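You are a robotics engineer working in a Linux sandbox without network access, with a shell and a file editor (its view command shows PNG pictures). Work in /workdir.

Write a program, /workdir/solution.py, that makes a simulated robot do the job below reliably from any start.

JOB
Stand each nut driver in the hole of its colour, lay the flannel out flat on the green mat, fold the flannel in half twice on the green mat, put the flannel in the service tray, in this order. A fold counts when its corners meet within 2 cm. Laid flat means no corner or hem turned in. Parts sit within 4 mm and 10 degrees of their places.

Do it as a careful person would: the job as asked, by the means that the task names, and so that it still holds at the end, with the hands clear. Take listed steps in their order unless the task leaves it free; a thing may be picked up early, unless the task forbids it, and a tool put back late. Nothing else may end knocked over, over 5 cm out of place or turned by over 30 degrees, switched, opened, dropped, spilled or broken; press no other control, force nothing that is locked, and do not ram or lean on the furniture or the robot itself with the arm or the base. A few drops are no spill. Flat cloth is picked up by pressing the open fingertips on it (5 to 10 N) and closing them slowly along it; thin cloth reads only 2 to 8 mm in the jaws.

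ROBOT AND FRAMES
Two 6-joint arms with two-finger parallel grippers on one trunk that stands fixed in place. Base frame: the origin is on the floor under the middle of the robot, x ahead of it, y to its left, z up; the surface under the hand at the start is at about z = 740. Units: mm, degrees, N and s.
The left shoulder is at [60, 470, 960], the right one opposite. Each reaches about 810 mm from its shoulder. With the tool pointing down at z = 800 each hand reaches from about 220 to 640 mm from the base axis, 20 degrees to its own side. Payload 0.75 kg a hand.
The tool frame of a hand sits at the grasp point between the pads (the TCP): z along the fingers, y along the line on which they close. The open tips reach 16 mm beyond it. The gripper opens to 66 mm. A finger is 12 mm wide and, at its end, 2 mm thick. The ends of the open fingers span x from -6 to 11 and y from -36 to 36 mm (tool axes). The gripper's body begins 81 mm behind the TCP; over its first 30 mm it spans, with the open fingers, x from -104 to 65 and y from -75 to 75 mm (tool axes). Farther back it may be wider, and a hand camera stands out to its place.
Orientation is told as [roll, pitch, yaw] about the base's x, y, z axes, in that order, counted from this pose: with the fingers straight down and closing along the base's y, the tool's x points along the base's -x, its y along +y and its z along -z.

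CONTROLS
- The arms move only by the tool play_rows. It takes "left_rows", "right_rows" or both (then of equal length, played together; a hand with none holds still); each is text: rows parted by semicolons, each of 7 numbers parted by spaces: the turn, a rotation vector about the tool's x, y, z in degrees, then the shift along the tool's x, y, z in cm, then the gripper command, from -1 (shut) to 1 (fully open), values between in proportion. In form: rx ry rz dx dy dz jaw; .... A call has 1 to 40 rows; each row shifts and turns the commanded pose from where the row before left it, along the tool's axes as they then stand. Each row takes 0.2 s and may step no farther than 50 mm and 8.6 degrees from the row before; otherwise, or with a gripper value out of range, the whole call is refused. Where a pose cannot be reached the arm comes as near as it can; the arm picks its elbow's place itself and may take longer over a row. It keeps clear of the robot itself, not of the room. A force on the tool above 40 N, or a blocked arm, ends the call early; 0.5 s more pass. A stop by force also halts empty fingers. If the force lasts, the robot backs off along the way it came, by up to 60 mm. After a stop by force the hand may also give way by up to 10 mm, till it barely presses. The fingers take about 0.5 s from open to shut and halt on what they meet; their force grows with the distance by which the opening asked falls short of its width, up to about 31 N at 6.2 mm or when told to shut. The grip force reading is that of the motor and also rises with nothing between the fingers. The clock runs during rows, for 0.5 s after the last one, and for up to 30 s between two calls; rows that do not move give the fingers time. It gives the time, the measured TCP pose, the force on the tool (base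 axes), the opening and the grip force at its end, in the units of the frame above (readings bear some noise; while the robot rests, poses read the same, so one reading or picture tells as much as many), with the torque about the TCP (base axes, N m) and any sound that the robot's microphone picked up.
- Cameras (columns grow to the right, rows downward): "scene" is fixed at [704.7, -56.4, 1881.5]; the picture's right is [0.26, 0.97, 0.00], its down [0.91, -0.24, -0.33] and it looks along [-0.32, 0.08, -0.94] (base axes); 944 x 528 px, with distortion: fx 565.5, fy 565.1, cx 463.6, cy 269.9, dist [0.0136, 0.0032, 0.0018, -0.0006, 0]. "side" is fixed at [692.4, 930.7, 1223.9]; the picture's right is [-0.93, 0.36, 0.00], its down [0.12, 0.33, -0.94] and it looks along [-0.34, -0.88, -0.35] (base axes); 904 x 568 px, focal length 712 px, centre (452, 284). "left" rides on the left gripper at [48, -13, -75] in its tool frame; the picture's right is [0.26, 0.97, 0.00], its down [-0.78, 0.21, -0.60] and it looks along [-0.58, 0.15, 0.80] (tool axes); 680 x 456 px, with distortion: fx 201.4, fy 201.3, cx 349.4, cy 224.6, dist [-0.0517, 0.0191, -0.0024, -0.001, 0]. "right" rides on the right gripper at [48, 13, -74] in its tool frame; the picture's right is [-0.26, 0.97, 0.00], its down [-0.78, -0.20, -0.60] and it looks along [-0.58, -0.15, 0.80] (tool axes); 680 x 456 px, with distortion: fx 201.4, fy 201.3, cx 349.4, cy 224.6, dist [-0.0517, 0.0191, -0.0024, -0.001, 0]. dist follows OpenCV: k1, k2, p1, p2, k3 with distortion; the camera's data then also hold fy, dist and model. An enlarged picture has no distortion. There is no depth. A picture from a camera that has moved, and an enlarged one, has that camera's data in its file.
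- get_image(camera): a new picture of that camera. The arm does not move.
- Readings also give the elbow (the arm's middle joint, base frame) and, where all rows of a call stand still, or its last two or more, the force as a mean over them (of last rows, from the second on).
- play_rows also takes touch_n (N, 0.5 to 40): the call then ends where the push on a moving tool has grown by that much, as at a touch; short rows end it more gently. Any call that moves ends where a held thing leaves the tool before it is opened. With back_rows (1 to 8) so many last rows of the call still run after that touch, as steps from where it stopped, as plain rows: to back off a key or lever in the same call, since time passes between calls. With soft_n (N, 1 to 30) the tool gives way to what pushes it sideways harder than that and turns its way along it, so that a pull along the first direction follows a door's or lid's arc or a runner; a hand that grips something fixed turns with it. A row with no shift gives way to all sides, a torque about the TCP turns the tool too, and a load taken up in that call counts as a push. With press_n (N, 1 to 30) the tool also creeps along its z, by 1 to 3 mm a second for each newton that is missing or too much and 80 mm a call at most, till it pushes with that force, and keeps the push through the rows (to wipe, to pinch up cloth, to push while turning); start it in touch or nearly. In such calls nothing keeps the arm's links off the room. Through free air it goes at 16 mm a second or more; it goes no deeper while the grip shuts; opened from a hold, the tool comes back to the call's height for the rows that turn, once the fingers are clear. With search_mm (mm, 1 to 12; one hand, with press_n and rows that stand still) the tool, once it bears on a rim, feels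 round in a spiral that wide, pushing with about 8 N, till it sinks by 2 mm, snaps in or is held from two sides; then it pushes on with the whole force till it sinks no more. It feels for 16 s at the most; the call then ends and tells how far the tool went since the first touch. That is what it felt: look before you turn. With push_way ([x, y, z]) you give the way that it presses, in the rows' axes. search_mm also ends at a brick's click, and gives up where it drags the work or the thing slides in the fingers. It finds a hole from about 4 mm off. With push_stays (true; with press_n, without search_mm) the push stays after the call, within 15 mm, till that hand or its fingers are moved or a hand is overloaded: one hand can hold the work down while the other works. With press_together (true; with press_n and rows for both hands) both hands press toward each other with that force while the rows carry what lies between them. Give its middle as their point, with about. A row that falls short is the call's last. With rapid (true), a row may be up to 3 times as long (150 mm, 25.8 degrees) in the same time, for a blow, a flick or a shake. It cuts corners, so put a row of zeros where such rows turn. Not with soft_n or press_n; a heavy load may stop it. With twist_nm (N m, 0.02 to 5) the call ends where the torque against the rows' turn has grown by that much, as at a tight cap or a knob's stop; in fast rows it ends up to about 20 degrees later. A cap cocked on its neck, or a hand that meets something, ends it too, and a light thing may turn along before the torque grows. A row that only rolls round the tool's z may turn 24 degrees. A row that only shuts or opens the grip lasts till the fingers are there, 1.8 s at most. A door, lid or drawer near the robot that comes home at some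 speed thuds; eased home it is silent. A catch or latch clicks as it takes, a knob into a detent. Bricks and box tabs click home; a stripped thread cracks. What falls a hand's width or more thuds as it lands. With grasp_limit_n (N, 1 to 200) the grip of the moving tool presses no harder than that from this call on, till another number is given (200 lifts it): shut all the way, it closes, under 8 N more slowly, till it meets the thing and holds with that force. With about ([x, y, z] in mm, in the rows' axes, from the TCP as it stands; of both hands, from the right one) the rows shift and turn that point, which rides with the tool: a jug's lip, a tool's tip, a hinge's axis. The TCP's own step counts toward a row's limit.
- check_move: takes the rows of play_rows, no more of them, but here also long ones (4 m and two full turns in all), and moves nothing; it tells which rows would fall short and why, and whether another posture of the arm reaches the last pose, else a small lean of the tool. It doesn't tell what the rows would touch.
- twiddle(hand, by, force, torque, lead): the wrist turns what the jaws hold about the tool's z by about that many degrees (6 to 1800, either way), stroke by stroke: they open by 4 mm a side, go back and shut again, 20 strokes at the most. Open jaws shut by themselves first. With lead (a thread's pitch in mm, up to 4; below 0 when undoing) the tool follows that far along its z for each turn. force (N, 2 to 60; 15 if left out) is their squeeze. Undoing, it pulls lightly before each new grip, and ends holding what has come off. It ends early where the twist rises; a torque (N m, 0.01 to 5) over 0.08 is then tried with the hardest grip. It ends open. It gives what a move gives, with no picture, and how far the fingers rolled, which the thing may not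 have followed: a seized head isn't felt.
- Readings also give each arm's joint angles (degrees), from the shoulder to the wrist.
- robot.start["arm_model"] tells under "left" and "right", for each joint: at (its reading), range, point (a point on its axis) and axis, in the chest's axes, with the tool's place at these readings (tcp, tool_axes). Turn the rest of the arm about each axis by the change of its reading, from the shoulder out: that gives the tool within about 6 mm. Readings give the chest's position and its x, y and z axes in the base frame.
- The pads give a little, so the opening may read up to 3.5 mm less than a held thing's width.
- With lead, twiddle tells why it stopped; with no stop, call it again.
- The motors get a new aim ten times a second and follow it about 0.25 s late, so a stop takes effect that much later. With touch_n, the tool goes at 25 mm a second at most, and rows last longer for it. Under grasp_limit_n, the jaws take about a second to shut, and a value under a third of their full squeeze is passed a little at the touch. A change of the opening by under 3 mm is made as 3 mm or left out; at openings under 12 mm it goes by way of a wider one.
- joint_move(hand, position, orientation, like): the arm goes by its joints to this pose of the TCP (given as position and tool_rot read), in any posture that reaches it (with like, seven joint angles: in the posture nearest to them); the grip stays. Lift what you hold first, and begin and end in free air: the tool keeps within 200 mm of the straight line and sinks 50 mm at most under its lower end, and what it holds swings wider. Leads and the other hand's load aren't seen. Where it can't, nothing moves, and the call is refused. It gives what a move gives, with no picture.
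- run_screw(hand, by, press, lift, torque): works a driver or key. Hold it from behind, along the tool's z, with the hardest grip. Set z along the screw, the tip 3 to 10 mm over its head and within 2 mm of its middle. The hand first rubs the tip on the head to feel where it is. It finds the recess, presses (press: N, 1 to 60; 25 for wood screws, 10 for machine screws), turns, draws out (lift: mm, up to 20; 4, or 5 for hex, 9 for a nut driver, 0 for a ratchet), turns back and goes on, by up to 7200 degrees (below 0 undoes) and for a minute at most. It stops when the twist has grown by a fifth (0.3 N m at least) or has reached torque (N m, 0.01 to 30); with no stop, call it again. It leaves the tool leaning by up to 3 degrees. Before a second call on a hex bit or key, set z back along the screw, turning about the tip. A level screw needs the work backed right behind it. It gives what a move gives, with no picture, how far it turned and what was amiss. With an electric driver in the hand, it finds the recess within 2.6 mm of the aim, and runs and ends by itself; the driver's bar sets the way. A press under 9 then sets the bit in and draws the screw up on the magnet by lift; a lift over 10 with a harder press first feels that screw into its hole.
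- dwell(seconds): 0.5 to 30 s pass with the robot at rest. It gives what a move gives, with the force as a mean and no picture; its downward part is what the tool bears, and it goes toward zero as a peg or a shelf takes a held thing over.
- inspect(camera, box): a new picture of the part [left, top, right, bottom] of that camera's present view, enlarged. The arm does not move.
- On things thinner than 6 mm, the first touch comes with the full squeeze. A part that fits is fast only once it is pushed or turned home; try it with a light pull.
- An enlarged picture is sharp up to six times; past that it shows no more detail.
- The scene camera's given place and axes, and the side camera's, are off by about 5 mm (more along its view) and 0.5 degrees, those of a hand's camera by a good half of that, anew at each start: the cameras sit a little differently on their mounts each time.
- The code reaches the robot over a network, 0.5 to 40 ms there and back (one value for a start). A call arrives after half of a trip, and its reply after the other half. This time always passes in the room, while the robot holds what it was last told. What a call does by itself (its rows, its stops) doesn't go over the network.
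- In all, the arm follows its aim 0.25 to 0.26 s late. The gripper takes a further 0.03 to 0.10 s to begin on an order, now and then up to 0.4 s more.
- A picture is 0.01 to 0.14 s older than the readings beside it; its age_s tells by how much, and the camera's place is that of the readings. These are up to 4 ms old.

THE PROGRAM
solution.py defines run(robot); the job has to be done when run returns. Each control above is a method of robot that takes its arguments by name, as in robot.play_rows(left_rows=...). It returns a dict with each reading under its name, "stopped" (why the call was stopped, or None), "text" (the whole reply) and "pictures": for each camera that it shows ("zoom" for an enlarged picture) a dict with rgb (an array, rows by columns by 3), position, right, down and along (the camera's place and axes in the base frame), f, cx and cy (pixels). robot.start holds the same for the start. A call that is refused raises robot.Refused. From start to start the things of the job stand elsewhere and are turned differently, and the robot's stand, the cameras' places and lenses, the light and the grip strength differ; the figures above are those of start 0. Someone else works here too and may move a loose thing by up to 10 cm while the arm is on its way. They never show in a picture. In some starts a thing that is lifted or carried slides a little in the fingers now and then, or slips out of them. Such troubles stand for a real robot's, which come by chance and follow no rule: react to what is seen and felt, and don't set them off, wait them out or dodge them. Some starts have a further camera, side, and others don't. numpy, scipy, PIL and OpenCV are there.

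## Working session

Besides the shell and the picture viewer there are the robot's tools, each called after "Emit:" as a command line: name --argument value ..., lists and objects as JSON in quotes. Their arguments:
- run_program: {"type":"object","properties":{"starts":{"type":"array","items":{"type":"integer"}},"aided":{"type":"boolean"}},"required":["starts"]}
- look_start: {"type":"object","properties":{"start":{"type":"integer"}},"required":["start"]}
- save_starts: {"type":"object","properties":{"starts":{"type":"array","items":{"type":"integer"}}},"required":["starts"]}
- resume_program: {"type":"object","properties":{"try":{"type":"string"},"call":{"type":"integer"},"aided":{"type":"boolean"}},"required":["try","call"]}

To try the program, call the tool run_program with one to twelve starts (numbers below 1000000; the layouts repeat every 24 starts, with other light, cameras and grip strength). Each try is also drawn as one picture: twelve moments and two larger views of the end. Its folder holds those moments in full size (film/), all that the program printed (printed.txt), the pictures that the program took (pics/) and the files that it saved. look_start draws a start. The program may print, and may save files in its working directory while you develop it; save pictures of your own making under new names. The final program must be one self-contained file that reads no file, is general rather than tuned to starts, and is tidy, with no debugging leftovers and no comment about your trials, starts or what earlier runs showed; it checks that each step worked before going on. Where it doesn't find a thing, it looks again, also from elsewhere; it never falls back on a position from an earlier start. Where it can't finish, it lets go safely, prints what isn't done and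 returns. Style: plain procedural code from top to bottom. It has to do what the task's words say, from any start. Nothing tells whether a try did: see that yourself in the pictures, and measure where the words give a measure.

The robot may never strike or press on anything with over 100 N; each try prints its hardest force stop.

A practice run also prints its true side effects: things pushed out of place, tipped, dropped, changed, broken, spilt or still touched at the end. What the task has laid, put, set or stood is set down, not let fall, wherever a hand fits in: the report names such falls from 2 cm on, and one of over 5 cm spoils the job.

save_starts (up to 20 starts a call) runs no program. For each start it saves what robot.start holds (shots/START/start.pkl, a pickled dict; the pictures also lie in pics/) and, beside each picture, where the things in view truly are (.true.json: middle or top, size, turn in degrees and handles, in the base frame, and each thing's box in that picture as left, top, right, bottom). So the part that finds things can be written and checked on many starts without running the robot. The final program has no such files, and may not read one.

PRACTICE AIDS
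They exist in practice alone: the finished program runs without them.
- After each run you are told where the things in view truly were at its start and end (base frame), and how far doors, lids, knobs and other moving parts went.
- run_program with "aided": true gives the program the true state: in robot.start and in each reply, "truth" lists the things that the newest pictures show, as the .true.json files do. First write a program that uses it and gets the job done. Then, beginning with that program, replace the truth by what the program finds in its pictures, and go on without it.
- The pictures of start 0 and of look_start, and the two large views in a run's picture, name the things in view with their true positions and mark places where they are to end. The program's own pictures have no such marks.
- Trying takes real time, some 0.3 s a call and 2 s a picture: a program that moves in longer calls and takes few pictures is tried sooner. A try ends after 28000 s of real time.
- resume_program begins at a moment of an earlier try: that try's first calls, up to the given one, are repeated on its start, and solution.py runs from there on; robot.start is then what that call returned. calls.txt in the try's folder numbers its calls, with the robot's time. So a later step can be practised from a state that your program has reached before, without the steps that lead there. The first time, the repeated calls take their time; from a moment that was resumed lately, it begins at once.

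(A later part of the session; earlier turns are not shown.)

```bash
cd /workdir; cat src/h_cloth_sight.py src/i_hanging_sight.py src/j_cloth_moves.py
```

```text
# ---------------------------------------------------------------- seeing the flannel

LONG_SIDE, SHORT_SIDE, HEM, CLOTH_CELL = 392.0, 335.0, 17.0, 1.5


def cloth_in(camera, centre, half, z):
    """The flannel in a top view: its mask, its outline and where its red stripes are, or None."""
    view, places, valid = top_view(camera, centre, half, z, CLOTH_CELL)
    warmth = (view[..., 0] - view[..., 2]) / (view.sum(-1) + 20)
    on_mat = within(S.mat, (-MAT_HALF, MAT_HALF), places, -4)
    in_tray = within(S.tray, TRAY_OUTSIDE, places, 12)
    yellow = (view[..., 1] - view[..., 2]) / (view.sum(-1) + 20)
    sure = valid & (warmth > 0.18) & (yellow > 0.15)
    if sure.sum() < 500:
        return None
    usual, usual_yellow = np.median(warmth[sure]), np.median(yellow[sure])
    stripes = (warmth > 0.9 * usual) & (tint(view)[..., 0] > np.median(tint(view)[sure, 0]) + 0.28)
    mask = np.where(on_mat, warmth > 0.45 * usual, (yellow > 0.68 * usual_yellow) & (warmth > 0.7 * usual)
                    | stripes & ~in_tray) & valid
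    mask = cv2.morphologyEx(mask.astype(np.uint8), cv2.MORPH_OPEN, np.ones((3, 3), np.uint8))
    mask = cv2.morphologyEx(mask, cv2.MORPH_CLOSE, cv2.getStructuringElement(cv2.MORPH_ELLIPSE, (7, 7)))
    contour = max(cv2.findContours(mask, cv2.RETR_EXTERNAL, cv2.CHAIN_APPROX_NONE)[0], key=cv2.contourArea, default=None)
    if contour is None or cv2.contourArea(contour) * CLOTH_CELL ** 2 < 6000:
        return None
    mask = cv2.drawContours(np.zeros_like(mask), [contour], 0, 1, -1)
    outline = ndimage.gaussian_filter1d(places[contour[:, 0, 1], contour[:, 0, 0]], 1.0, 0, mode="wrap")
    ground = (mask == 0) & ((view[..., 1] > 1.12 * view[..., 0]) | (warmth > 0.06) & ~on_mat)
    cloth = SimpleNamespace(view=view, ground=ground, centre=centre, origin=places[0, 0], mask=mask.astype(np.float32), outline=evenly(outline, 2.0),
                            depth=cv2.distanceTransform(mask, cv2.DIST_L2, 5) * CLOTH_CELL - CLOTH_CELL / 2,
                            stripes=(stripes & (mask > 0)).astype(np.float32),
                            share=mask.sum() * CLOTH_CELL ** 2 / (LONG_SIDE * SHORT_SIDE), middle=places[mask > 0].mean(0))
    cloth.corners = sharp_corners(cloth)
    return cloth


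def value_at(cloth, layer, places):
    places = np.asarray(places, float)
    cells = ((places[..., :2] - cloth.origin) / CLOTH_CELL)[..., ::-1]
    return sample(layer, cells.reshape(-1, 1, 2)).reshape(places.shape[:-1])


def evenly(outline, step):
    """A closed outline with its points evenly spaced, going anticlockwise."""
    closed = np.vstack([outline, outline[:1]])
    if np.sum(closed[:-1, 0] * closed[1:, 1] - closed[1:, 0] * closed[:-1, 1]) < 0:
        closed = closed[::-1]
    run = np.r_[0, np.cumsum(length(np.diff(closed, axis=0)))]
    return np.stack([np.interp(np.arange(0, run[-1], step), run, closed[:, i]) for i in (0, 1)], -1)


def sharp_corners(cloth):
    """The points of the outline that jut out, each matched with the looks of a true corner."""
    outline = cloth.outline
    ahead, behind = (unit(np.roll(outline, shift, 0) - outline) for shift in (-12, 12))
    angles = np.degrees(np.arctan2(ahead[:, 0] * behind[:, 1] - ahead[:, 1] * behind[:, 0], np.sum(ahead * behind, 1))) % 360
    peaks = np.flatnonzero((angles == ndimage.minimum_filter1d(angles, 17, mode="wrap")) & (angles < 145))
    return [match_corner(cloth, outline[i], heading(ahead[i]) + angles[i] / 2, angles[i]) for i in peaks]


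def match_corner(cloth, place, inward, angle):
    """Fit two square edges, with a stripe beside the short one; `long` is the long one's heading."""
    steps = np.arange(4.0, 35.0, 5.0)
    row = lambda offset: np.stack([np.full(len(steps), offset), steps], -1)
    inside, outside = (np.vstack([row(offset), row(offset)[:, ::-1]]) for offset in (3.0, -3.0))
    places = place + np.stack(np.mgrid[-6:7:1.5, -6:7:1.5], -1).reshape(-1, 1, 2)
    best = SimpleNamespace(place=place, inward=inward, angle=angle, long=inward, likeness=0.0)
    for turn in np.arange(-20, 21, 4):
        for side in (-1, 1):
            axes = np.array([direction(inward + turn + 45 * side), direction(inward + turn - 45 * side)])
            seen = lambda layer, points: value_at(cloth, layer, places + points @ axes).mean(1)
            stripe = np.max([seen(cloth.stripes, row(offset)) for offset in HEM + np.array([-3, 0, 3])], 0)
            likeness = (seen(cloth.mask, inside) * (1 - seen(cloth.mask, outside))) ** 2 * (0.3 + 0.7 * stripe)
            if likeness.max() > max(best.likeness, 0.2):
                fitted = places[likeness > likeness.max() - 0.02, 0].mean(0)
                best = SimpleNamespace(place=fitted, inward=inward + turn, angle=angle, long=inward + turn + 45 * side,
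                                       likeness=likeness.max())
    return best


def near_grips(cloth):
    """For each hand, the outermost spot where the side that faces the robot runs straight across the stripes."""
    slopes = np.gradient(ndimage.gaussian_filter(cloth.stripes, 1.5))
    along = S.mat[2] - 90 + wrap(np.angle(np.sum((slopes[0] + 1j * slopes[1]) ** 2), True) / 2 - S.mat[2] + 90, 180)
    chords = np.roll(cloth.outline, -7, 0) - cloth.outline
    before, after = np.roll(unit(chords), 7, 0), unit(chords)
    local = to_frame(np.array([0, 0, along]), cloth.outline)
    straight = np.minimum(before @ direction(along), after @ direction(along)) > np.cos(np.radians(24))
    if abs(wrap(along - S.mat[2] + 90)) > 40 or straight.sum() < 80:
        return {}
    spots = np.flatnonzero(straight & (np.abs(local[:, 1] - np.median(local[straight, 1])) < 45))
    grips = {}
    for hand, sign in zip(HANDS, (-1, 1)):
        i = spots[np.argmax(sign * local[spots, 0])]
        inner = cloth.outline[(i - 18 * sign) % len(local)]
        beyond = np.max(sign * (local[local[:, 1] < local[i, 1] + 70, 0] - local[i, 0]))
        grips[hand] = SimpleNamespace(place=cloth.outline[i], index=i, beyond=beyond,
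                                      inward=wrap(heading(sign * (cloth.outline[i] - inner)) + 90))
    return grips


def side_is_straight(cloth, grips):
    """Whether the flannel lies broad, and its outline runs fairly straight from one grip to the other."""
    left, right = grips["left"], grips["right"]
    arc = np.roll(cloth.outline, -left.index, 0)[:(right.index - left.index) % len(cloth.outline) + 1]
    chord = right.place - left.place
    return cloth.share > 0.42 and length(chord) > 255 and np.abs((arc - left.place) @ across(unit(chord))).max() < 28


def sides_of(corners):
    return length(np.roll(corners, -1, 0) - corners)


def four_corners(cloth):
    """The outermost points of an oblong outline, anticlockwise from the one nearest the mat's near left."""
    sides = np.roll(cloth.outline, -10, 0) - cloth.outline
    turn = np.angle(np.sum(np.exp(4j * (np.arctan2(sides[:, 1], sides[:, 0]) - np.radians(S.mat[2])))), True) / 4
    corners = np.array([cloth.outline[np.argmax(cloth.outline @ direction(S.mat[2] + turn + way))]
                        for way in (135, 225, 315, 45)])
    for i, corner in enumerate(corners):
        seen = min(cloth.corners, key=lambda each: length(each.place - corner), default=None)
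        if seen and seen.likeness > 0.6 and length(seen.place - corner) < 6:
            corners[i] = seen.place
    return corners


def lies_flat(cloth):
    """Whether the flannel lies on the mat with a long edge toward the robot, and no corner or hem turned in."""
    corners = four_corners(cloth)
    lack = np.tile([LONG_SIDE, SHORT_SIDE], 2) - sides_of(corners)
    dent = max(cv2.pointPolygonTest(corners.astype(np.float32), tuple(point), True) for point in cloth.outline)
    likeness = [max((each.likeness for each in cloth.corners if length(each.place - corner) < 6), default=0) for corner in corners]
    log("flat?", lack, "dent %.1f" % dent, np.array(likeness) * 10, "share %.3f" % cloth.share, "off %.0f" % (np.abs(to_frame(S.mat, corners)) - MAT_HALF).max())  # DEV
    return min(likeness) > 0.55 and lack.max() < 14 and dent < 14 and cloth.share > 0.97 and \
        within(S.mat, (-MAT_HALF, MAT_HALF), corners, 8).all()


def cloth_on_table(middle=None):
    """The flannel as seen from above, in a field round the mat or round another middle."""
    middle = S.mat[:2] if middle is None else middle
    return cloth_in(take_close_up("scene", mat_corners(90) + at_height(middle - S.mat[:2], 0)), middle, MAT_HALF + 130, TABLE_Z + 3)


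def look_at_cloth(hands=HANDS, middle=None):
    """Move these hands out of the way and look at the flannel from above."""
    park(hands, mat_corners(10) if middle is None else np.vstack([mat_corners(10), tray_corners()]))
    cloth = cloth_on_table(middle)
    describe(cloth)  # DEV
    if cloth is None:
        raise Trouble("the flannel is not to be seen")
    return cloth


def lies_as_before(cloth):
    """Whether no part of the flannel has come on to ground that was bare."""
    now = cloth_on_table(cloth.centre)
    bare = ndimage.binary_erosion(cloth.ground, iterations=5)
    if now is not None and np.sum(now.mask[bare]) * CLOTH_CELL ** 2 >= 900: log("MOVED", np.sum(now.mask[bare]) * CLOTH_CELL ** 2)  # DEV
    return now is not None and np.sum(now.mask[bare]) * CLOTH_CELL ** 2 < 900




# ---------------------------------------------------------------- seeing the hanging flannel

def upright_view(camera, top, facing):
    """The picture laid on an upright plane under a place: colours and places, indexed by depth and width."""
    depths, widths = np.arange(210.0, 470.0), np.arange(-130.0, 130.0)
    places = top - depths[:, None, None] * UP + widths[:, None] * at_height(direction(facing - 90), 0)
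    return cv2.GaussianBlur(sample(camera["rgb"].astype(np.float32), project(camera, places)), (0, 0), 1.5, sigmaY=0.8), places


def level_stripes(view):
    """Each red stripe that runs across a view between yellow cloth, as its row in every column or nan."""
    red, green, blue = np.moveaxis(view, -1, 0)
    hue = (green - blue) / np.maximum(red - blue, 0.3 * red + 3)
    beside = np.minimum(np.roll(hue, 9, 0), np.roll(hue, -9, 0))
    ridge = (beside - hue) * (beside > 0.5) * (red > blue + 8)
    labels, count = ndimage.label(ridge > 0.16)
    stripes = []
    for label in range(1, count + 1):
        weights = (ridge - 0.15) * (labels == label)
        thickness = (weights > 0).sum(0)
        rows = np.arange(len(view)) @ weights / (weights.sum(0) + 1e-9)
        rows[(thickness < 3) | (thickness > 14)] = np.nan
        if np.isfinite(rows).sum() >= 22:
            stripes.append(rows)
    return stripes


def hem_contrast(view, rows):
    """How sharply the picture changes a hem's width below a stripe, in each column."""
    below = np.nan_to_num(rows)[:, None] + np.arange(8, 42)
    levels = np.log(sample(view, np.stack([np.broadcast_to(np.arange(len(rows))[:, None], below.shape), below], -1)) + 8)
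    return np.abs(levels[:, 5:] - levels[:, :-5]).max((1, 2))


def crossing(origins, rays):
    """The points nearest to pairs of sight lines."""
    gap, cosine = origins[1] - origins[0], np.sum(rays[0] * rays[1], -1)
    return origins[0] + rays[0] * ((rays[0] @ gap - cosine * (rays[1] @ gap)) / (1 - cosine ** 2))[:, None]


def hem_spots(cameras, top, facing):
    """Spots on the stripe of a hem that hangs level before two cameras, one above the other."""
    views, places = zip(*(upright_view(camera, top, facing) for camera in cameras))
    eyes, others, spots = [camera["position"] for camera in cameras], level_stripes(views[1]), []
    for rows in level_stripes(views[0]):
        curves = []
        for other in others:
            shared = np.flatnonzero(np.isfinite(rows + other))
            overlap = len(shared) / np.sum(np.isfinite(rows) | np.isfinite(other))
            if len(shared) >= 22 and overlap > 0.4:
                rays = [unit(places[0][0, shared] - found[shared, None] * UP - eye) for found, eye in zip((rows, other), eyes)]
                curve = ndimage.gaussian_filter1d(crossing(eyes, rays), 2.0, 0, mode="nearest")
                if np.median(length((curve - top)[:, :2])) < 125:
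                    curves.append((overlap, shared, curve))
        if curves:
            _, shared, curve = max(curves, key=lambda match: match[0])
            contrast = hem_contrast(views[0], rows)[shared]
            for i in range(10, len(curve) - 10, 3):
                around = slice(max(0, i - 16), i + 17)
                way = unit(curve[around][-3:].mean(0) - curve[around][:3].mean(0))
                spots.append(SimpleNamespace(place=curve[i], depth=length(curve[i] - top), contrast=np.median(contrast[around]),
                                             slope=abs(np.degrees(np.arcsin(way @ unit(curve[i] - top)))),
                                             slant=wrap(heading(way) - facing + 90), margin=min(i, len(curve) - i)))
    return spots
# ---------------------------------------------------------------- handling the flannel

PINCH_OPENING, SWEEP_OPENING, HANDS_APART = 38.0, 44.0, 235.0


class Mishap(Trouble):
    """The flannel was missed or lost, and has to be looked at afresh."""


def reaching(hand, place, twist):
    """The posture at a place with the fingers leaning outward no more than is needed, or None."""
    for lean in range(0, 100, 2):
        axes = tool_axes(bearing(hand, place), lean) @ about_z(-twist)
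        for q in postures(hand, place, axes, TIP, 1):
            if q[2] > 36 and abs(q[3]) < 90:
                return q
    return None


def reach_at(hand, height):
    """How far from its shoulder a hand can carry the flannel at a height above the mat."""
    for radius in range(min(810, int(700 + height)), 500, -5):
        if reaching(hand, at_height(SHOULDER[hand][:2] + [radius, 0], TABLE_Z + height), 0) is not None:
            break
    return radius - 5.0


def yaw_of(hand):
    """Where the hand would face if its lean away from the shoulder were taken out."""
    place, axes = aimed_at(hand)
    side = at_height(across(direction(bearing(hand, place))), 0)
    return bearing(hand, place) + np.degrees(np.arctan2(side @ -axes[:, 0], side @ axes[:, 1]))


def holds_cloth(hand):
    return 0.7 < width(hand) < 25 and S.opening[hand] == 0


def carry(paths):
    stopped = follow(paths)
    if stopped:
        raise Mishap(stopped)


def glide(stations, yaws=None, step=26.0):
    """Carry the flannel through stations, each with a place for every hand, leaning as the reach needs."""
    routes = {hand: np.array([aimed_at(hand)[0]] + [station[hand] for station in stations]) for hand in stations[0]}
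    run = np.r_[0, np.cumsum(np.max([length(np.diff(places, axis=0)) for places in routes.values()], 0) + 1e-6)]
    first = {hand: yaw_of(hand) for hand in routes}
    spin = {hand: wrap(yaws[hand] - first[hand]) if yaws else 0.0 for hand in routes}
    count = int(max(run[-1] / step, *(abs(angle) / 7 for angle in spin.values()))) + 1
    paths = {}
    for hand, places in routes.items():
        q, paths[hand] = S.goal[hand], []
        for share in np.arange(1, count + 1) / count:
            place = np.array([np.interp(share * run[-1], run, places[:, i]) for i in range(3)])
            twist = np.clip(first[hand] + share * spin[hand] - bearing(hand, place), -150, 150)
            ideal, axes = reaching(hand, place, twist), tool_pose(hand, q)[1]
            turn = np.zeros(3) if ideal is None else turn_of(axes.T @ tool_pose(hand, ideal)[1])
            q = solve_near(hand, place, axes @ turned(turn * min(1.0, 14.0 / (length(turn) + 1e-9))), q)
            paths[hand].append(q)
    carry(paths)


def above_mat(place, height):
    return at_height(place, TABLE_Z + height)


def abreast(left, span, height, way=None):
    """A station with the left hand over a place and the right hand a span from it, by default along the mat."""
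    way = S.mat[2] - 90 if way is None else way
    return {"left": above_mat(left, height), "right": above_mat(left[:2] + span * direction(way), height)}


def span_of(where=now_at):
    return length(where("left")[0] - where("right")[0])


def hang_up(left, height, yaws):
    """Raise the flannel that both hands hold, till it hangs between them along the mat."""
    start, gap = aimed_at("left")[0], aimed_at("right")[0] - aimed_at("left")[0]
    span, way = max(length(gap) - 20, HANDS_APART), heading(gap)
    glide([abreast(start[:2] + share ** 2 * (left - start[:2]), span, 60 + np.sqrt(share) * (height - 60),
                   way + share * wrap(S.mat[2] - 90 - way)) for share in (0.1, 0.3, 0.5, 0.75, 1)], yaws)


def stretch():
    """Part the hands till the flannel holds them back; returns the span at which it is just straight."""
    left = aimed_at("left")[0]
    slack = np.clip(span_of(aimed_at) - span_of(), -4, 4)
    while span_of(aimed_at) - span_of() < slack + 8:
        if span_of() > LONG_SIDE + 45:
            raise Mishap("the flannel does not hang between the hands")
        glide([abreast(left, span_of(aimed_at) + 13, left[2] - TABLE_Z)])
    log("SPAN", span_of()); snap()  # DEV
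    return span_of()


def tipped(axes, toward, angle):
    """These axes, turned so that the fingertips point more toward a heading."""
    return turned(angle * at_height(direction(toward - 90), 0)) @ axes


def low_pose(hand, spots, yaw, toward=0.0, tilt=0.0, ground=TABLE_Z):
    """The least lean with which the fingertips can touch the ground at these spots, or None."""
    outward = 1 if abs(wrap(yaw - bearing(hand, spots[0]))) <= 90 else -1
    for lean in range(0, 50, 4):
        axes = tipped(tool_axes(yaw, outward * lean), toward, tilt)
        options = [[q for q in postures(hand, at_height(spot, ground - 6), axes, TIP, 1)
                    if q[2] > 34 and abs(q[3]) < 100 and headroom(hand, q, ground=TABLE_Z - 20) > 0] for spot in spots]
        if all(options):
            return SimpleNamespace(hand=hand, spot=spots[0], yaw=yaw, lean=lean, axes=axes, posture=options[0][0])
    return None


def facing(hand, place, line_heading):
    """Of the two ways along a line, the one that leads away from the shoulder."""
    return bearing(hand, place) + wrap(line_heading - bearing(hand, place), 180)


def plan_pinch(hand, cloth, target, shun=()):
    """Where and how both fingers can press on the cloth nearest to a target; None if out of reach."""
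    grid = target + np.stack(np.mgrid[-60:61:2, -60:61:2], -1).reshape(-1, 2)
    grid = grid[within(S.mat, (-MAT_HALF, MAT_HALF), grid, -3)]
    feet = np.array([[x, y] for x in (-5, 5) for y in (-PINCH_OPENING / 2 - 1.5, PINCH_OPENING / 2 + 1.5)])
    plans = []
    for turn in np.arange(-90, 90, 7.5) if len(grid) else []:
        yaw = bearing(hand, target) + turn
        cramped = value_at(cloth, cloth.depth, grid[:, None] + from_frame(np.array([0, 0, yaw]), feet)).min(1) < 4
        plan = not cramped.all() and low_pose(hand, [grid[np.argmin(length(grid - target) + 1000 * cramped)]], yaw)
        if plan and arms_apart(hand, plan.posture) > 38:
            plan.cost = length(plan.spot - target) + 0.25 * plan.lean + 0.04 * abs(turn)
            plan.cost += sum(max(0.0, 20 - 0.5 * abs(wrap(yaw - failed, 180))) for failed in shun)
            plans.append(plan)
    return min(plans, key=lambda plan: plan.cost, default=None)


def plan_sweep(hand, edge, inward, tilt, opening=SWEEP_OPENING):
    """How one finger, on the mat before an edge, can sweep all layers up against the other; None if out of reach."""
    spots = [edge + inset * direction(inward) for inset in (opening / 2 - 6, opening - 6)]
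    plan = low_pose(hand, spots, facing(hand, edge, inward + 90), inward, tilt)
    if plan:
        plan.end, plan.tilt, plan.opening = spots[1], tilt, opening
    return plan


def hover(plan, cloth, opening, top):
    """Bring the open fingers over their spot; returns whether the flannel still lies as it was seen."""
    travel(plan.hand, line(plan.hand, plan.posture, above_mat(plan.spot, top + 20))[-1], opening, TABLE_Z + top + 80)
    settle([plan.hand], 2.5)
    return lies_as_before(cloth)


def close_on_cloth(plan, path, openings):
    """Shut the fingers while they press on the mat, and lift them a little; returns whether they hold the flannel."""
    hand = plan.hand
    follow({hand: [S.goal[hand]] * 2 + path + path[-1:]}, np.r_[openings[0], openings, 0],
           press_n=7.0, push_way=list(plan.axes.T @ -UP))
    log("grip", hand, plan.spot, "yaw %.0f lean %.0f" % (plan.yaw, plan.lean), "at", now_at(hand)[0], "w", width(hand), "g", S.last[hand + "_grasp_force"])  # DEV
    move(hand, aimed_at(hand)[0] + 25 * UP, step=8)
    anchor(hand)
    log("HELD", "sweep" if hasattr(plan, "end") else "pinch", holds_cloth(hand), width(hand))  # DEV
    return holds_cloth(hand)


def pinch(plan, cloth, top=15.0):
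    """Pinch up a ridge of the top layer."""
    if not hover(plan, cloth, PINCH_OPENING, top):
        return False
    move(plan.hand, above_mat(plan.spot, 2), plan.axes, step=7)
    return close_on_cloth(plan, [S.goal[plan.hand]] * 5, np.linspace(PINCH_OPENING, 0, 6))


def sweep(plan, cloth):
    """Take an edge, with all its layers, between the fingers."""
    if not hover(plan, cloth, plan.opening, 25.0):
        return False
    move(plan.hand, above_mat(plan.spot, plan.opening / 2 * np.sin(np.radians(plan.tilt)) + 1), plan.axes, step=7)
    path = line(plan.hand, S.goal[plan.hand], above_mat(plan.end, 1), count=8)
    return close_on_cloth(plan, path, np.linspace(plan.opening, 0, 9))


def draw_off(shifts, step):
    follow({hand: line(hand, S.goal[hand], aimed_at(hand)[0] + shift, step=step) for hand, shift in shifts.items()})


def slide(cloth, spots, shift, turn=0.0):
    """Press both fingertips on the flannel at the first spot in reach, slide it along the mat, and then turn it."""
    spots = np.array(spots)[value_at(cloth, cloth.depth, spots) > 42]
    plans = (low_pose(hand, [spot, spot + shift], bearing(hand, spot + shift) - turn / 2) for spot in spots for hand in HANDS[::-1])
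    plan = next(filter(None, plans), None)
    log("slide", shift, turn, plan and (plan.hand, plan.spot, plan.lean))  # DEV
    if plan and hover(plan, cloth, FULLY_OPEN, 25.0):
        hand, end = plan.hand, above_mat(plan.spot + shift, 4)
        move(hand, above_mat(plan.spot, 4), step=7)
        path = [S.goal[hand]] * 3 + line(hand, S.goal[hand], end, step=8)
        for angle in np.linspace(0, turn, int(abs(turn) / 6) + 1)[1:]:
            path.append(solve_near(hand, end, about_z(angle) @ plan.axes, path[-1]))
        follow({hand: path}, press_n=3.0, push_way=list(plan.axes.T @ -UP))
        draw_off({hand: 60 * UP}, 12)


def let_go(hands):
    """Open the fingers where they are and draw them up out of the cloth."""
    set_opening(hands, 30.0)
    draw_off({hand: 60 * UP for hand in hands}, 15)


def lay_edge(ends, way, ground=TABLE_Z):
    """Put the held edge down at these places, tipping it over toward a heading, and let it spring flat."""
    poses = {}
    for hand, end in ends.items():
        yaw = yaw_of(hand) + wrap(way + 90 - yaw_of(hand), 180)
        options = (low_pose(hand, [end[:2]], yaw, way + 180, tilt, ground + 12) for tilt in range(20, -41, -10))
        pose = next(filter(None, options), None)
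        poses[hand] = (at_height(end, ground + 12), pose.axes if pose else None)
        log("lay edge", hand, end, pose and pose.lean, pose and pose.axes[:, 2] * 10)  # DEV
    count = max(len(line(hand, S.goal[hand], *poses[hand], step=11)) for hand in ends)
    carry({hand: line(hand, S.goal[hand], *poses[hand], count=count) for hand in ends})
    snap()  # DEV
    follow({hand: line(hand, S.goal[hand], poses[hand][0] + 12 * UP, count=4) for hand in ends}, [16, 32, 48, 64])
    draw_off({hand: 60 * UP for hand in ends}, 15)


def put_down():
    """After a mishap, lower whatever still hangs in the fingers on to the mat and let it go."""
    for _ in range(2):
        hands = [hand for hand in HANDS if holds_cloth(hand)]
        try:
            for hand in hands:
                anchor(hand)
            if len(hands) == 1:
                hand = hands[0]
                spots = from_frame(S.mat, np.linspace([-30, 0], [-150, 190 if hand == "left" else -190], 20))
                spot = spots[np.argmax(distance_from(hand, spots) < 720)]
                glide([{hand: at_height(spot, max(aimed_at(hand)[0][2], TABLE_Z + 190))}, {hand: above_mat(spot, 50)}])
            elif hands:
                glide([abreast(from_frame(S.mat, [-120, 205]), span_of(), height) for height in (190, 50)])
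            break
        except Mishap:
            continue
    let_go([hand for hand in HANDS if S.opening[hand] == 0] or HANDS)
```

```bash
cd /workdir; cat src/k_spreading.py src/l_folding.py src/m_stowing.py src/y_dev.py dev/m6.py
```

```text
# ---------------------------------------------------------------- spreading the flannel
# Hung from a corner, the flannel has a stretch of its far hem level, next to the far end of a long edge.
# Stretched between these two, it hangs flat, with the other long edge free.

HANGING_Z = 1390.0
HANG = SHORT_SIDE - 24  # from the fingertips down to the free edge, held by a long edge
FLAP = 21.0  # how far a held edge lies beyond the fingertips when it is put down


def take_corner(cloth):
    """With the right hand, pinch the flannel where it looks most like a true corner."""
    failed = []
    for _ in range(5):
        plans = []
        for corner in cloth.corners + [SimpleNamespace(place=cloth.middle, likeness=-0.5)]:
            plan = plan_pinch("right", cloth, corner.place, failed)
            if plan:
                plans.append((corner.likeness + length(corner.place - cloth.middle) / 800 - plan.cost / 100, plan))
        if not plans:
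            break
        log("take worth %.2f cost %.0f" % (max(w for w, _ in plans), max(plans, key=lambda rated: rated[0])[1].cost))  # DEV
        plan = max(plans, key=lambda rated: rated[0])[1]
        if pinch(plan, cloth, 75.0 if cloth.share < 0.35 else 35.0):
            return
        cloth, failed = look_at_cloth(), failed + [plan.yaw]
    raise Mishap("the right hand could not pinch the flannel")


def hanging_spot():
    """A spot well inside the mat over which both hands can work."""
    local = np.stack(np.mgrid[-110:1:10, -110:201:10], -1).reshape(-1, 2)
    spots = from_frame(S.mat, local)
    return spots[np.argmin(distance_from("right", spots) + 3 * (distance_from("left", spots) - 720).clip(0)
                           + 2 * (330 - spots[:, 0]).clip(0) + (local - [-20, 0]) ** 2 @ [0.01, 0.004])]


def pointing(hand, place, lean, twist):
    """The posture at a place with the fingers leaning away from the shoulder, or None."""
    options = postures(hand, place, tool_axes(bearing(hand, place), lean) @ about_z(-twist), TIP, 1)
    return next((q for q in options if abs(q[3]) < 90 and q[2] > 28), None)


def roll_to(hand, angle):
    """Turn the wrist's last joint, and let the flannel come to rest."""
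    q = np.r_[S.goal[hand][:5], angle]
    carry({hand: list(np.linspace(S.goal[hand], q, int(abs(angle - S.goal[hand][5]) / 8) + 2)) + [q] * 4})


def sight_hem(stands, steepest):
    """Look from both stands of the left hand for the best spot on a level hem; None unless it is seen twice."""
    top, cameras, found = now_at("right")[0], [take_picture("left")], None
    facing = bearing("left", top)
    for _ in range(4):
        stands.reverse()
        follow({"left": line("left", S.goal["left"], *tool_pose("left", stands[0], TIP), step=20) + [stands[0]]})
        cameras.append(take_picture("left"))
        spots = [spot for spot in hem_spots(sorted(cameras[-2:], key=lambda camera: camera["position"][2]), top, facing)
                 if spot.slope < steepest and abs(spot.slant) < 35 and spot.contrast > 0.4 and 285 < spot.depth < 395]
        before, found = found, min(spots, key=lambda spot: spot.depth + spot.slope + 0.2 * abs(spot.slant), default=None)
        if found is None:
            return None
        log("hem", found.place, "depth %.0f slope %.0f slant %.0f contrast %.1f" % (found.depth, found.slope, found.slant, found.contrast))  # DEV
        if before and min(length(spot.place - before.place) for spot in spots) < 5:
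            return found
    return None


def grip_hem(spot):
    """From below, get the left hand's fingers round a hanging hem and shut them; returns whether they hold it."""
    forward = at_height(direction(bearing("left", spot.place)), 0)
    options = (pointing("left", spot.place + 8 * (forward + UP), lean, 90) for lean in range(135, 109, -5))
    q = next((q for q in options if q is not None), None)
    if q is None:
        return False
    place, axes = tool_pose("left", q, TIP)
    before = line("left", q, place - 65 * axes[:, 2])[-1]
    follow({"left": swing("left", S.goal["left"], before)}, 44.0)
    settle(["left"], 2.0)
    move("left", place, axes, step=14)
    set_opening(["left"], 0.0, 3)
    move("left", place - 45 * forward, step=14)
    log("HELD hem", holds_cloth("left"), width("left"), "lean %.0f" % np.degrees(np.arccos(-axes[2, 2]))); snap(); take_picture("left")  # DEV
    return holds_cloth("left")


def catch_hem():
    """Hang the flannel from the right hand and turn it till the left hand can take its level hem."""
    spot = hanging_spot()
    top, facing = at_height(spot, HANGING_Z), bearing("left", spot)
    roll = 160.0 * np.sign(S.goal["right"][5])
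    glide([{"right": above_mat(aimed_at("right")[0], 200)}, {"right": top}], {"right": bearing("right", spot) - 0.9 * roll})
    stands = [pointing("left", at_height(spot - 200 * direction(facing), HANGING_Z - depth), 97, 0) for depth in (400, 350)]
    travel("left", stands[0], FULLY_OPEN, 930)
    settle(["left"], 4.0)
    for turn, share in enumerate(np.r_[1:-1.1:-0.25, -0.6:1.1:0.4]):
        roll_to("right", share * roll)
        hem = sight_hem(stands, 12 if turn < 9 else 22)
        if hem and grip_hem(hem):
            return True
        if hem:
            move("left", aimed_at("left")[0] - at_height(50 * direction(facing), 30), opening=FULLY_OPEN)
            follow({"left": swing("left", S.goal["left"], stands[0])})
    snap()  # DEV
    return False


def trail_out():
    """Draw the flannel that hangs from the right hand along the mat, so that its lowest corner lies bare."""
    park(["left"], mat_corners(10))
    start, end = from_frame(S.mat, [[-20, 130], [-40, -170]])
    start = end + unit(start - end) * min(300, 300 - (distance_from("right", start) - 640))
    glide([{"right": above_mat(start, 500)}, {"right": above_mat(0.8 * start + 0.2 * end, 420)}, {"right": above_mat(end, 130)}])
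    let_go(["right"])


def farthest_left(height, side):
    """How far along the mat the left hand can carry the flannel at a height."""
    xs = np.arange(-200.0, 241.0, 4.0)
    reached = distance_from("left", from_frame(S.mat, np.c_[xs, np.full(len(xs), side)])) < reach_at("left", height)
    return xs[reached].max(initial=xs[0])


def home_corner():
    """Where on the mat the flannel's near left corner is to lie: the nearer the left shoulder, the farther the mat is."""
    far = distance_from("left", S.mat)
    return np.array([max(np.interp(far, [700, 860], [-168, -186]), 250 - S.mat[0]), np.interp(far, [720, 860], [196, 222])])


def lay_away(span, side, slant=0.0):
    """Lay the flannel that hangs roughly by a long edge down away from the robot, so that its free edge lies nearest."""
    near = max(275 - S.mat[0], -180) - 3 * slant
    while farthest_left(130, side) < near + 190:
        side += 5
    run = min(235.0, farthest_left(130, side) - near)
    glide([abreast(from_frame(S.mat, [near + x, side]), span, height, S.mat[2] - 90 + slant)
           for x, height in ((-15, 365), (0, 345), (55, 305), (run, 335 - run))], step=18)
    let_go(HANDS)


def open_up(cloth):
    """Get a long edge of the flannel to lie on the near side of the mat."""
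    take_corner(cloth)
    if not catch_hem():
        return trail_out()
    end = abreast(from_frame(S.mat, [-100, home_corner()[1] - 35]), 290, 390)
    halfway = {hand: (aimed_at(hand)[0] + end[hand]) / 2 for hand in HANDS}
    halfway["right"] += 60 * unit(halfway["right"] - halfway["left"])
    glide([halfway, end])
    span = stretch() - 6
    lay_away(span, home_corner()[1] + span - 382, 7.0)


def plan_hem_grip(hand, grip):
    return plan_sweep(hand, grip.place, grip.inward, 4.5)


def within_reach(cloth):
    """Slide the ends of the near side to where the hands can take them; returns how the flannel then lies."""
    for _ in range(4):
        grips = near_grips(cloth)
        if not grips:
            break
        hand = next((hand for hand in HANDS if not plan_hem_grip(hand, grips[hand])), None)
        if hand is None:
            return cloth
        place = to_frame(S.mat, grips[hand].place)
        goal = [max(280 - S.mat[0], -175), home_corner()[1] - grips[hand].beyond if hand == "left" else place[1]]
        inward = unit(cloth.middle - grips[hand].place)
        slide(cloth, grips[hand].place + np.arange(40, 200, 5)[:, None] * inward, from_frame(S.mat, goal) - grips[hand].place)
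        cloth = look_at_cloth()
    raise Mishap("the near side of the flannel is out of reach")


def take_hem(hand, cloth):
    """Take one end of the near side; returns where it was taken, and the hand's yaw against it."""
    for _ in range(4):
        cloth = cloth or look_at_cloth([hand])
        grip = near_grips(cloth).get(hand)
        plan = grip and plan_hem_grip(hand, grip)
        if not plan:
            break
        if sweep(plan, cloth):
            move(hand, aimed_at(hand)[0] - at_height(15 * direction(grip.inward), 0), step=8)
            return grip, plan.yaw - grip.inward
        cloth = None
    raise Mishap("the %s hand could not take the hem" % hand)


def lift_edge(cloth, x, height):
    """Take the near side by its ends and stretch it in the air along the mat; returns the span, and where the left hand is."""
    grip, left_yaw = take_hem("left", within_reach(cloth))
    right_yaw = take_hem("right", None)[1]
    side = home_corner()[1] - grip.beyond
    hang_up(from_frame(S.mat, [x, side]), height, {"left": S.mat[2] + left_yaw, "right": S.mat[2] + right_yaw})
    return stretch(), side


def fling(reach):
    """Rock the hanging flannel, and lower it just as its free edge swings this far out."""
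    ahead = at_height(direction(S.mat[2]), 0)
    course = [-share * reach * ahead - drop * UP for share, drop in FLING]
    carry({hand: [line(hand, S.goal[hand], aimed_at(hand)[0] + shift)[-1] for shift in course] for hand in HANDS})


FLING = ((0, 0), (0, 0), (0, 0), (0.25, 0), (0.5, 0), (0.25, 0), (0, 0), (0, 30), (0.05, 70))


def lay_out(span, side):
    """Lay the flannel that hangs by a long edge flat toward the robot. Where the left arm is too short, it is swung out."""
    near = home_corner()[0] + FLAP
    station = lambda x, height: abreast(from_frame(S.mat, [x, side]), span, height)
    wanted = near + HANG + 25
    far = min(wanted, farthest_left(HANG + 10, side))
    glide([station(far, HANG + 30)])
    if wanted - far > 25:
        fling(wanted - far)
    else:
        glide([station(far - 5, HANG + 12), station(far - 45, HANG - 20)], step=18)
    snap()  # DEV
    glide([station(near + 55, 58)], step=18)
    snap()  # DEV
    lay_edge(station(near, 0), S.mat[2] + 180)


def spread_flannel():
    """Get the flannel flat on the mat, a long edge toward the robot; returns how it lies."""
    regrips = 0
    for _ in range(20):
        cloth = look_at_cloth()
        save_state("round%d" % S.count)  # DEV
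        if lies_flat(cloth):
            return cloth
        if S.last["t"] > getattr(S, "limit", 1e9): break  # DEV
        try:
            grips = near_grips(cloth)
            log("GRIPS", [(g.place, int(g.inward), int(g.beyond)) for g in grips.values()], grips and side_is_straight(cloth, grips))  # DEV
            if regrips < 5 and grips and side_is_straight(cloth, grips):
                regrips += 1
                whole = length(grips["left"].place - grips["right"].place) > LONG_SIDE - 55 and regrips != 3
                log("DO", "lay_out" if whole else "lay_away")  # DEV
                (lay_out if whole else lay_away)(*lift_edge(cloth, -90, HANG + 50))
            else:
                regrips = 0
                log("DO open_up")  # DEV
                open_up(cloth)
        except Mishap as mishap:
            log("MISHAP", mishap)  # DEV
            put_down()
    raise Trouble("the flannel could not be laid flat")


# ---------------------------------------------------------------- folding the flannel

def far_corners():
    """The two corners, left and right, of the far edge that still lies on the mat."""
    cloth = cloth_on_table()
    describe(cloth)  # DEV
    true = [corner.place for corner in cloth.corners if corner.likeness > 0.5] if cloth else []
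    pairs = [(a, b) for a in true for b in true if a[1] > b[1] and abs(length(a - b) - LONG_SIDE) < 20
             and min(a[0], b[0]) > cloth.outline[:, 0].max() - 60]
    if not pairs:
        raise Mishap("the far edge of the flannel is not to be seen")
    return np.array(max(pairs, key=lambda pair: pair[0][0] + pair[1][0]))


def fold_lengthwise(cloth):
    """Lift the near edge, draw the flannel within reach, and carry that edge over to the far one."""
    back = np.clip(farthest_left(20, home_corner()[1] - 17) - 190, -245, -220)
    span = lift_edge(cloth, back, SHORT_SIDE / 2 - 8)[0]
    for short, height in ((90, 100), (40, 52)):
        corners = far_corners()
        way = heading(corners[1] - corners[0])
        left = corners.mean(0) - span / 2 * direction(way) - FLAP * direction(way + 90)
        log("far corners", corners.ravel(), "left", left)  # DEV
        glide([abreast(left - short * direction(way + 90), span, height, way)], step=14)
        snap()  # DEV
    lay_edge(abreast(left, span, 0, way), way + 90, TABLE_Z + 2)


def lead_end(hand, spot, way, height, tilt, opening=0.0):
    """Lead a held edge to a spot, the hand tipped forward along its way as far as the reach allows."""
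    yaw = yaw_of(hand) + wrap(way + 90 - yaw_of(hand), 180)
    for less in range(tilt, -50, -2):
        axes = tipped(tool_axes(yaw), way + 180, less)
        if any(q[2] > 28 for q in postures(hand, above_mat(spot, height), axes, TIP, 0.5)):
            break
    path = line(hand, S.goal[hand], above_mat(spot, height), axes, step=14, count=4 if opening else None)
    stopped = follow({hand: path}, np.linspace(0, opening, len(path) + 1)[1:])
    log("roll", spot, height, tilt, axes[:, 2] * 10)  # DEV
    if stopped:
        raise Mishap(stopped)


def leave_end(hand, end, way, height):
    """Bring a held edge to just above its end, and open the fingers forward so that it falls that way."""
    lead_end(hand, end - (FLAP + 4) * direction(way), way, height, 20)
    snap()  # DEV
    lead_end(hand, end + 4 * direction(way), way, height + 8, 10, 64.0)
    draw_off({hand: 60 * UP}, 15)


def take_side(hand, cloth, place, inward, tilt, opening=SWEEP_OPENING):
    """Take all layers of the folded flannel by one side; returns whether that worked."""
    plan = plan_sweep(hand, place, inward, tilt, opening)
    return bool(plan) and sweep(plan, cloth)


def strip_ends(strip):
    """The points on the right and left end of the once folded flannel that lie midway between its edges."""
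    near_left, near_right, far_right, far_left = four_corners(strip)
    return (far + getattr(S, "inset", 55.0) * unit(near - far) for near, far in ((near_right, far_right), (near_left, far_left)))


# The second fold's course: how far along the strip, how high and how far tipped forward.
ROLL_OVER = ((72, 58, 48), (115, 42, 40), (165, 36, 20))


def fold_crosswise():
    """With the right hand, roll both layers of the strip's right end over to its left end, so low that no corner droops."""
    for _ in range(4):
        strip = look_at_cloth()
        log("STRIP", sides_of(four_corners(strip))); save_state("fold1")  # DEV
        start, end = strip_ends(strip)
        way = heading(end - start)
        if take_side("right", strip, start, way, 10.0):
            break
    else:
        raise Mishap("the right hand could not take the end of the strip")
    ahead = direction(way)
    back = next((back for back in range(0, 200, 5) if distance_from("right", end - (back + FLAP) * ahead) < 575), 200)
    log("back", back)  # DEV
    start, end = start + (FLAP - back) * ahead, end - back * ahead
    if back:
        lead_end("right", start, way, 24, 10)
    lead_end("right", start + 30 * ahead, way, 42, 28)
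    strip = cloth_on_table()
    describe(strip)  # DEV
    seen = strip and list(strip_ends(strip))[1]
    log("end seen", seen - end)  # DEV
    if strip is None or length(seen - end) > 35:
        raise Mishap("the strip has not followed the hand")
    for along, height, tilt in ROLL_OVER:
        lead_end("right", start + along * ahead, way, height, tilt)
        snap()  # DEV
    lead_end("right", seen - (FLAP + 60) * ahead, way, 35, 20)
    leave_end("right", seen, way, 30)


# ---------------------------------------------------------------- putting the flannel in the tray
# Drawn along by its last fold, the flannel has no loose corner in front that could catch.

def last_fold(packet):
    """The middle of the side that lies opposite the striped hems, and the heading from those hems to it."""
    corners = four_corners(packet)
    middles = (corners + np.roll(corners, -1, 0)) / 2
    striped = []
    for side, middle in enumerate(middles):
        inward = unit(middles[side - 2] - middle)
        band = middle + np.arange(-60, 61, 4)[:, None, None] * across(inward) + np.arange(12, 45, 2)[:, None] * inward
        striped.append(value_at(packet, packet.stripes, band).max(1).mean())
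    side = np.argmax(striped)
    log("striped", np.array(striped) * 10)  # DEV
    return middles[side - 2], heading(middles[side - 2] - middles[side])


def turn_round(packet, turn):
    """Slide the folded flannel to a spot near the tray and turn it there under the right hand's fingertips."""
    spots = from_frame(S.mat, [[-66, y] for y in range(105, -100, -5)])
    shift = spots[np.argmax(distance_from("right", spots) < 570)] - packet.middle
    slide(packet, [packet.middle], shift, turn if distance_from("right", packet.middle) < 580 else 0.0)


def draw_into_tray(packet, fold, way):
    """Take the flannel by its fold, and draw it low over the tray's wall on to the floor."""
    lane = np.mean(TRAY_INSIDE, 0)[0] - 4
    hand = "left" if distance_from("left", fold) < 700 else "right"
    if take_side(hand, packet, fold, way + 180, 14.0, 52.0):
        way, first = S.tray[2] + 90, to_frame(S.tray, fold)[1]
        lead_end(hand, fold + 10 * direction(way), way, 50, 20)
        for y in (min(first + 90, 20), 30):
            lead_end(hand, from_frame(S.tray, [lane, y]), way, 54, 20)
            snap()  # DEV
        leave_end(hand, from_frame(S.tray, [lane, 82]), way, 32)


def stow_flannel():
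    for _ in range(8):
        packet = look_at_cloth(middle=from_frame(S.mat, [0, 200]))
        log("PACKET", sides_of(four_corners(packet))); save_state("packet%d" % S.count); snap()  # DEV
        if within(S.tray, TRAY_INSIDE, packet.outline, 3).all():
            return
        fold, way = last_fold(packet)
        turn = wrap(S.tray[2] + 90 - way)
        if abs(turn) > 25:
            turn_round(packet, 1.03 * turn)
        else:
            draw_into_tray(packet, fold, way)
    raise Trouble("the folded flannel could not be brought into the tray")


#DEVFILE
np.set_printoptions(precision=1, suppress=True, linewidth=250)
T0 = time.time(); S.debug = None; S.size = 0
def log(*a):
    with open("log.txt", "a") as f: print(*a, file=f)
def report(hands, n, options, stopped):
    r = S.last
    log("[%4.0f %6.1f] n%d" % (time.time() - T0, r["t"], n), {k: v for k, v in options.items() if k != "push_way"} or "",
        *["| %s %s e%s q%s F%s w%.1f g%.0f" % (h[0], now_at(h)[0], now_at(h)[0] - aimed_at(h)[0], S.reading[h].round().astype(int), np.round(r[h + "_ft_force"]).astype(int), width(h), r[h + "_grasp_force"]) for h in hands], stopped or "")
    if stopped or "search_mm" in options: log("      TEXT", " ".join(l for l in r["text"].split("\n") if not l.startswith(("left_", "right_", "chest", "t:")))[:500])
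def save_state(name):
    pickle.dump({k: v for k, v in vars(S).items() if k not in ("robot",)}, open(name + ".pkl", "wb"))
    log("STATE", name, "t", S.last["t"])
def load_state(robot, path):
    S.grip = {}; vars(S).update(pickle.load(open(path, "rb"))); S.robot = robot
def keep(name, obj): pickle.dump(obj, open(name + ".pkl", "wb"))
def show(name, rgb): cv2.imwrite(name + ".jpg", np.clip(rgb, 0, 255).astype(np.uint8)[..., ::-1])


def record(name, camera):
    S.count = getattr(S, "count", 0) + 1
    c = dict(camera); c["rgb"] = cv2.imencode(".jpg", camera["rgb"][..., ::-1], [cv2.IMWRITE_JPEG_QUALITY, 96])[1]
    keep("c%03d_%s" % (S.count, name), dict(camera=c, truth=getattr(S, "truth", None), tray=S.tray, mat=getattr(S, "mat", None), holes=S.holes,
         tool={h: now_at(h, TCP) for h in HANDS}, held=getattr(S, "held", None), t=S.last["t"]))
    log("   pic c%03d_%s" % (S.count, name))




def describe(cloth):
    t = [o for o in (S.truth or []) if o["name"] == "flannel" and "own_corners" in o]
    if t: log("TRUTH", np.array(t[0]["own_corners"]).astype(int).tolist(), {k: v for k, v in t[0].items() if k in ("lies_open", "top_z", "foot_top_z", "folds")})
    if cloth is None: return log("no cloth")
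    log("cloth share %.2f" % cloth.share, [(*c.place.round().astype(int).tolist(), int(c.angle), round(float(c.likeness), 2)) for c in cloth.corners])
    im = cloth.view.copy(); cell = lambda p: tuple(int(round(v)) for v in ((np.asarray(p)[:2] - cloth.origin) / CLOTH_CELL)[::-1])
    for p in cloth.outline[::2]: cv2.circle(im, cell(p), 0, (255, 0, 255), -1)
    for c in cloth.corners:
        cv2.circle(im, cell(c.place), 4, (255, 255, 255), 1)
        if c.likeness > 0.3: cv2.line(im, cell(c.place), cell(c.place + 40 * c.likeness * direction(c.long)), (0, 255, 255), 2)
    for k, p in enumerate(t[0]["own_corners"] if t else []): cv2.putText(im, str(k), tuple(np.add(cell(p), (-4, 4)).tolist()), 0, 0.45, (0, 0, 255), 2)
    show("v%03d" % S.count, im)
def snap(name="side"):
    try: r = S.robot.get_image(camera=name)
    except Exception as e: name = "scene"; r = S.robot.get_image(camera=name)
    show("s%03d_%.0f_%s" % (S.count, S.last["t"], name), r["pictures"][name]["rgb"])
    t = [o for o in (r.get("truth") or []) if o["name"] == "flannel" and "own_corners" in o]
    if t and 0: log("HANG", (max(now_at(h)[0][2] for h in HANDS if S.opening[h] == 0) - np.array(t[0]["own_corners"])[:, 2]).astype(int) if min(S.opening.values()) == 0 else "")
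def true_corners():
    return np.array([o for o in S.truth if o["name"] == "flannel" and "own_corners" in o][0]["own_corners"], float)
def take_over(robot, path):
    load_state(robot, path); note(robot.start); S.goal = dict(S.reading)
    for h in HANDS:
        S.command[h] = read_pose(robot.start, h); S.opening[h] = 0.0 if width(h) < 12 else FULLY_OPEN; S.adrift[h] = True; S.lead[h] = np.zeros(6); anchor(h)
def variant(first):
    import os
    k = max(int(n[:3]) for n in os.listdir('/workdir/runs') if n[:3].isdigit()); log("VARIANT", os.getcwd(), k, k - first)
    return k - first
def tell(tag):
    take_close_up("scene", mat_corners(70)); c = true_corners(); d = c[:, None] - c
    log("TRUTH", tag, c.astype(int).tolist(), "3d %.0f xy %.0f" % (length(d).max(), length(d[..., :2]).max()), [o["top_z"] for o in S.truth if o["name"] == "flannel"])
def zsnap(points):
    r = S.robot.get_image(camera="side")["pictures"]["side"]; p = project(r, points); c = p.mean(0); h = np.abs(p - c).max()
    z = S.robot.inspect(camera="side", box=[int(c[0] - h), int(c[1] - h * .6), int(c[0] + h), int(c[1] + h * .6)])
    show("h%03d_%.0f" % (S.count, S.last["t"]), z["pictures"]["zoom"]["rgb"])
def truth_now():
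    S.truth = S.robot.get_image(camera="scene")["truth"]; return true_corners()
def lay_test(variants):
    span = S.span; x0 = max(230 - S.mat[0], -200); st = lambda x, h: abreast(from_frame(S.mat, [x0 + x, 190 + span - 382]), span, h)
    c = truth_now(); free = np.argsort(c[:, 2])[:2]; free = free[np.argsort(-c[free, 1])]
    for name, course, opts in variants:
        glide([st(100, 370)]); glide([st(0, 340), st(*course[0])]); set_opening(HANDS, 0.0, 8)
        hang = (truth_now()[free] - [S.mat[0] + x0, 0, 740])[:, [0, 2]].ravel().astype(int)
        paths = {hand: [] for hand in HANDS}
        for x, h in course[1:]:
            for hand in HANDS: paths[hand].append(solve_near(hand, st(x, h)[hand], aimed_at(hand)[1], (paths[hand] or [S.goal[hand]])[-1]))
        stop = follow(paths, **opts)
        glide([st(290, 110)], step=18); a = truth_now()[free]; describe(cloth_on_table())
        log("LAID", name, stop or "", hang, "->", (a[:, 0] - S.mat[0] - x0).astype(int))
    return st, free
def run(robot):
    begin(robot); survey(); S.standing = set(S.holes); save_state("stood")
    try:
        S.limit = S.last["t"] + 380
        cloth = spread_flannel(); save_state("flat"); print("flat at", S.last["t"])
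        fold_lengthwise(cloth); fold_crosswise(); look_at_cloth(); tell("fold2"); save_state("fold2"); snap(); print("done")
    except Exception as e:
        import traceback; log(traceback.format_exc()); print("EXC", repr(e)[:100])
```

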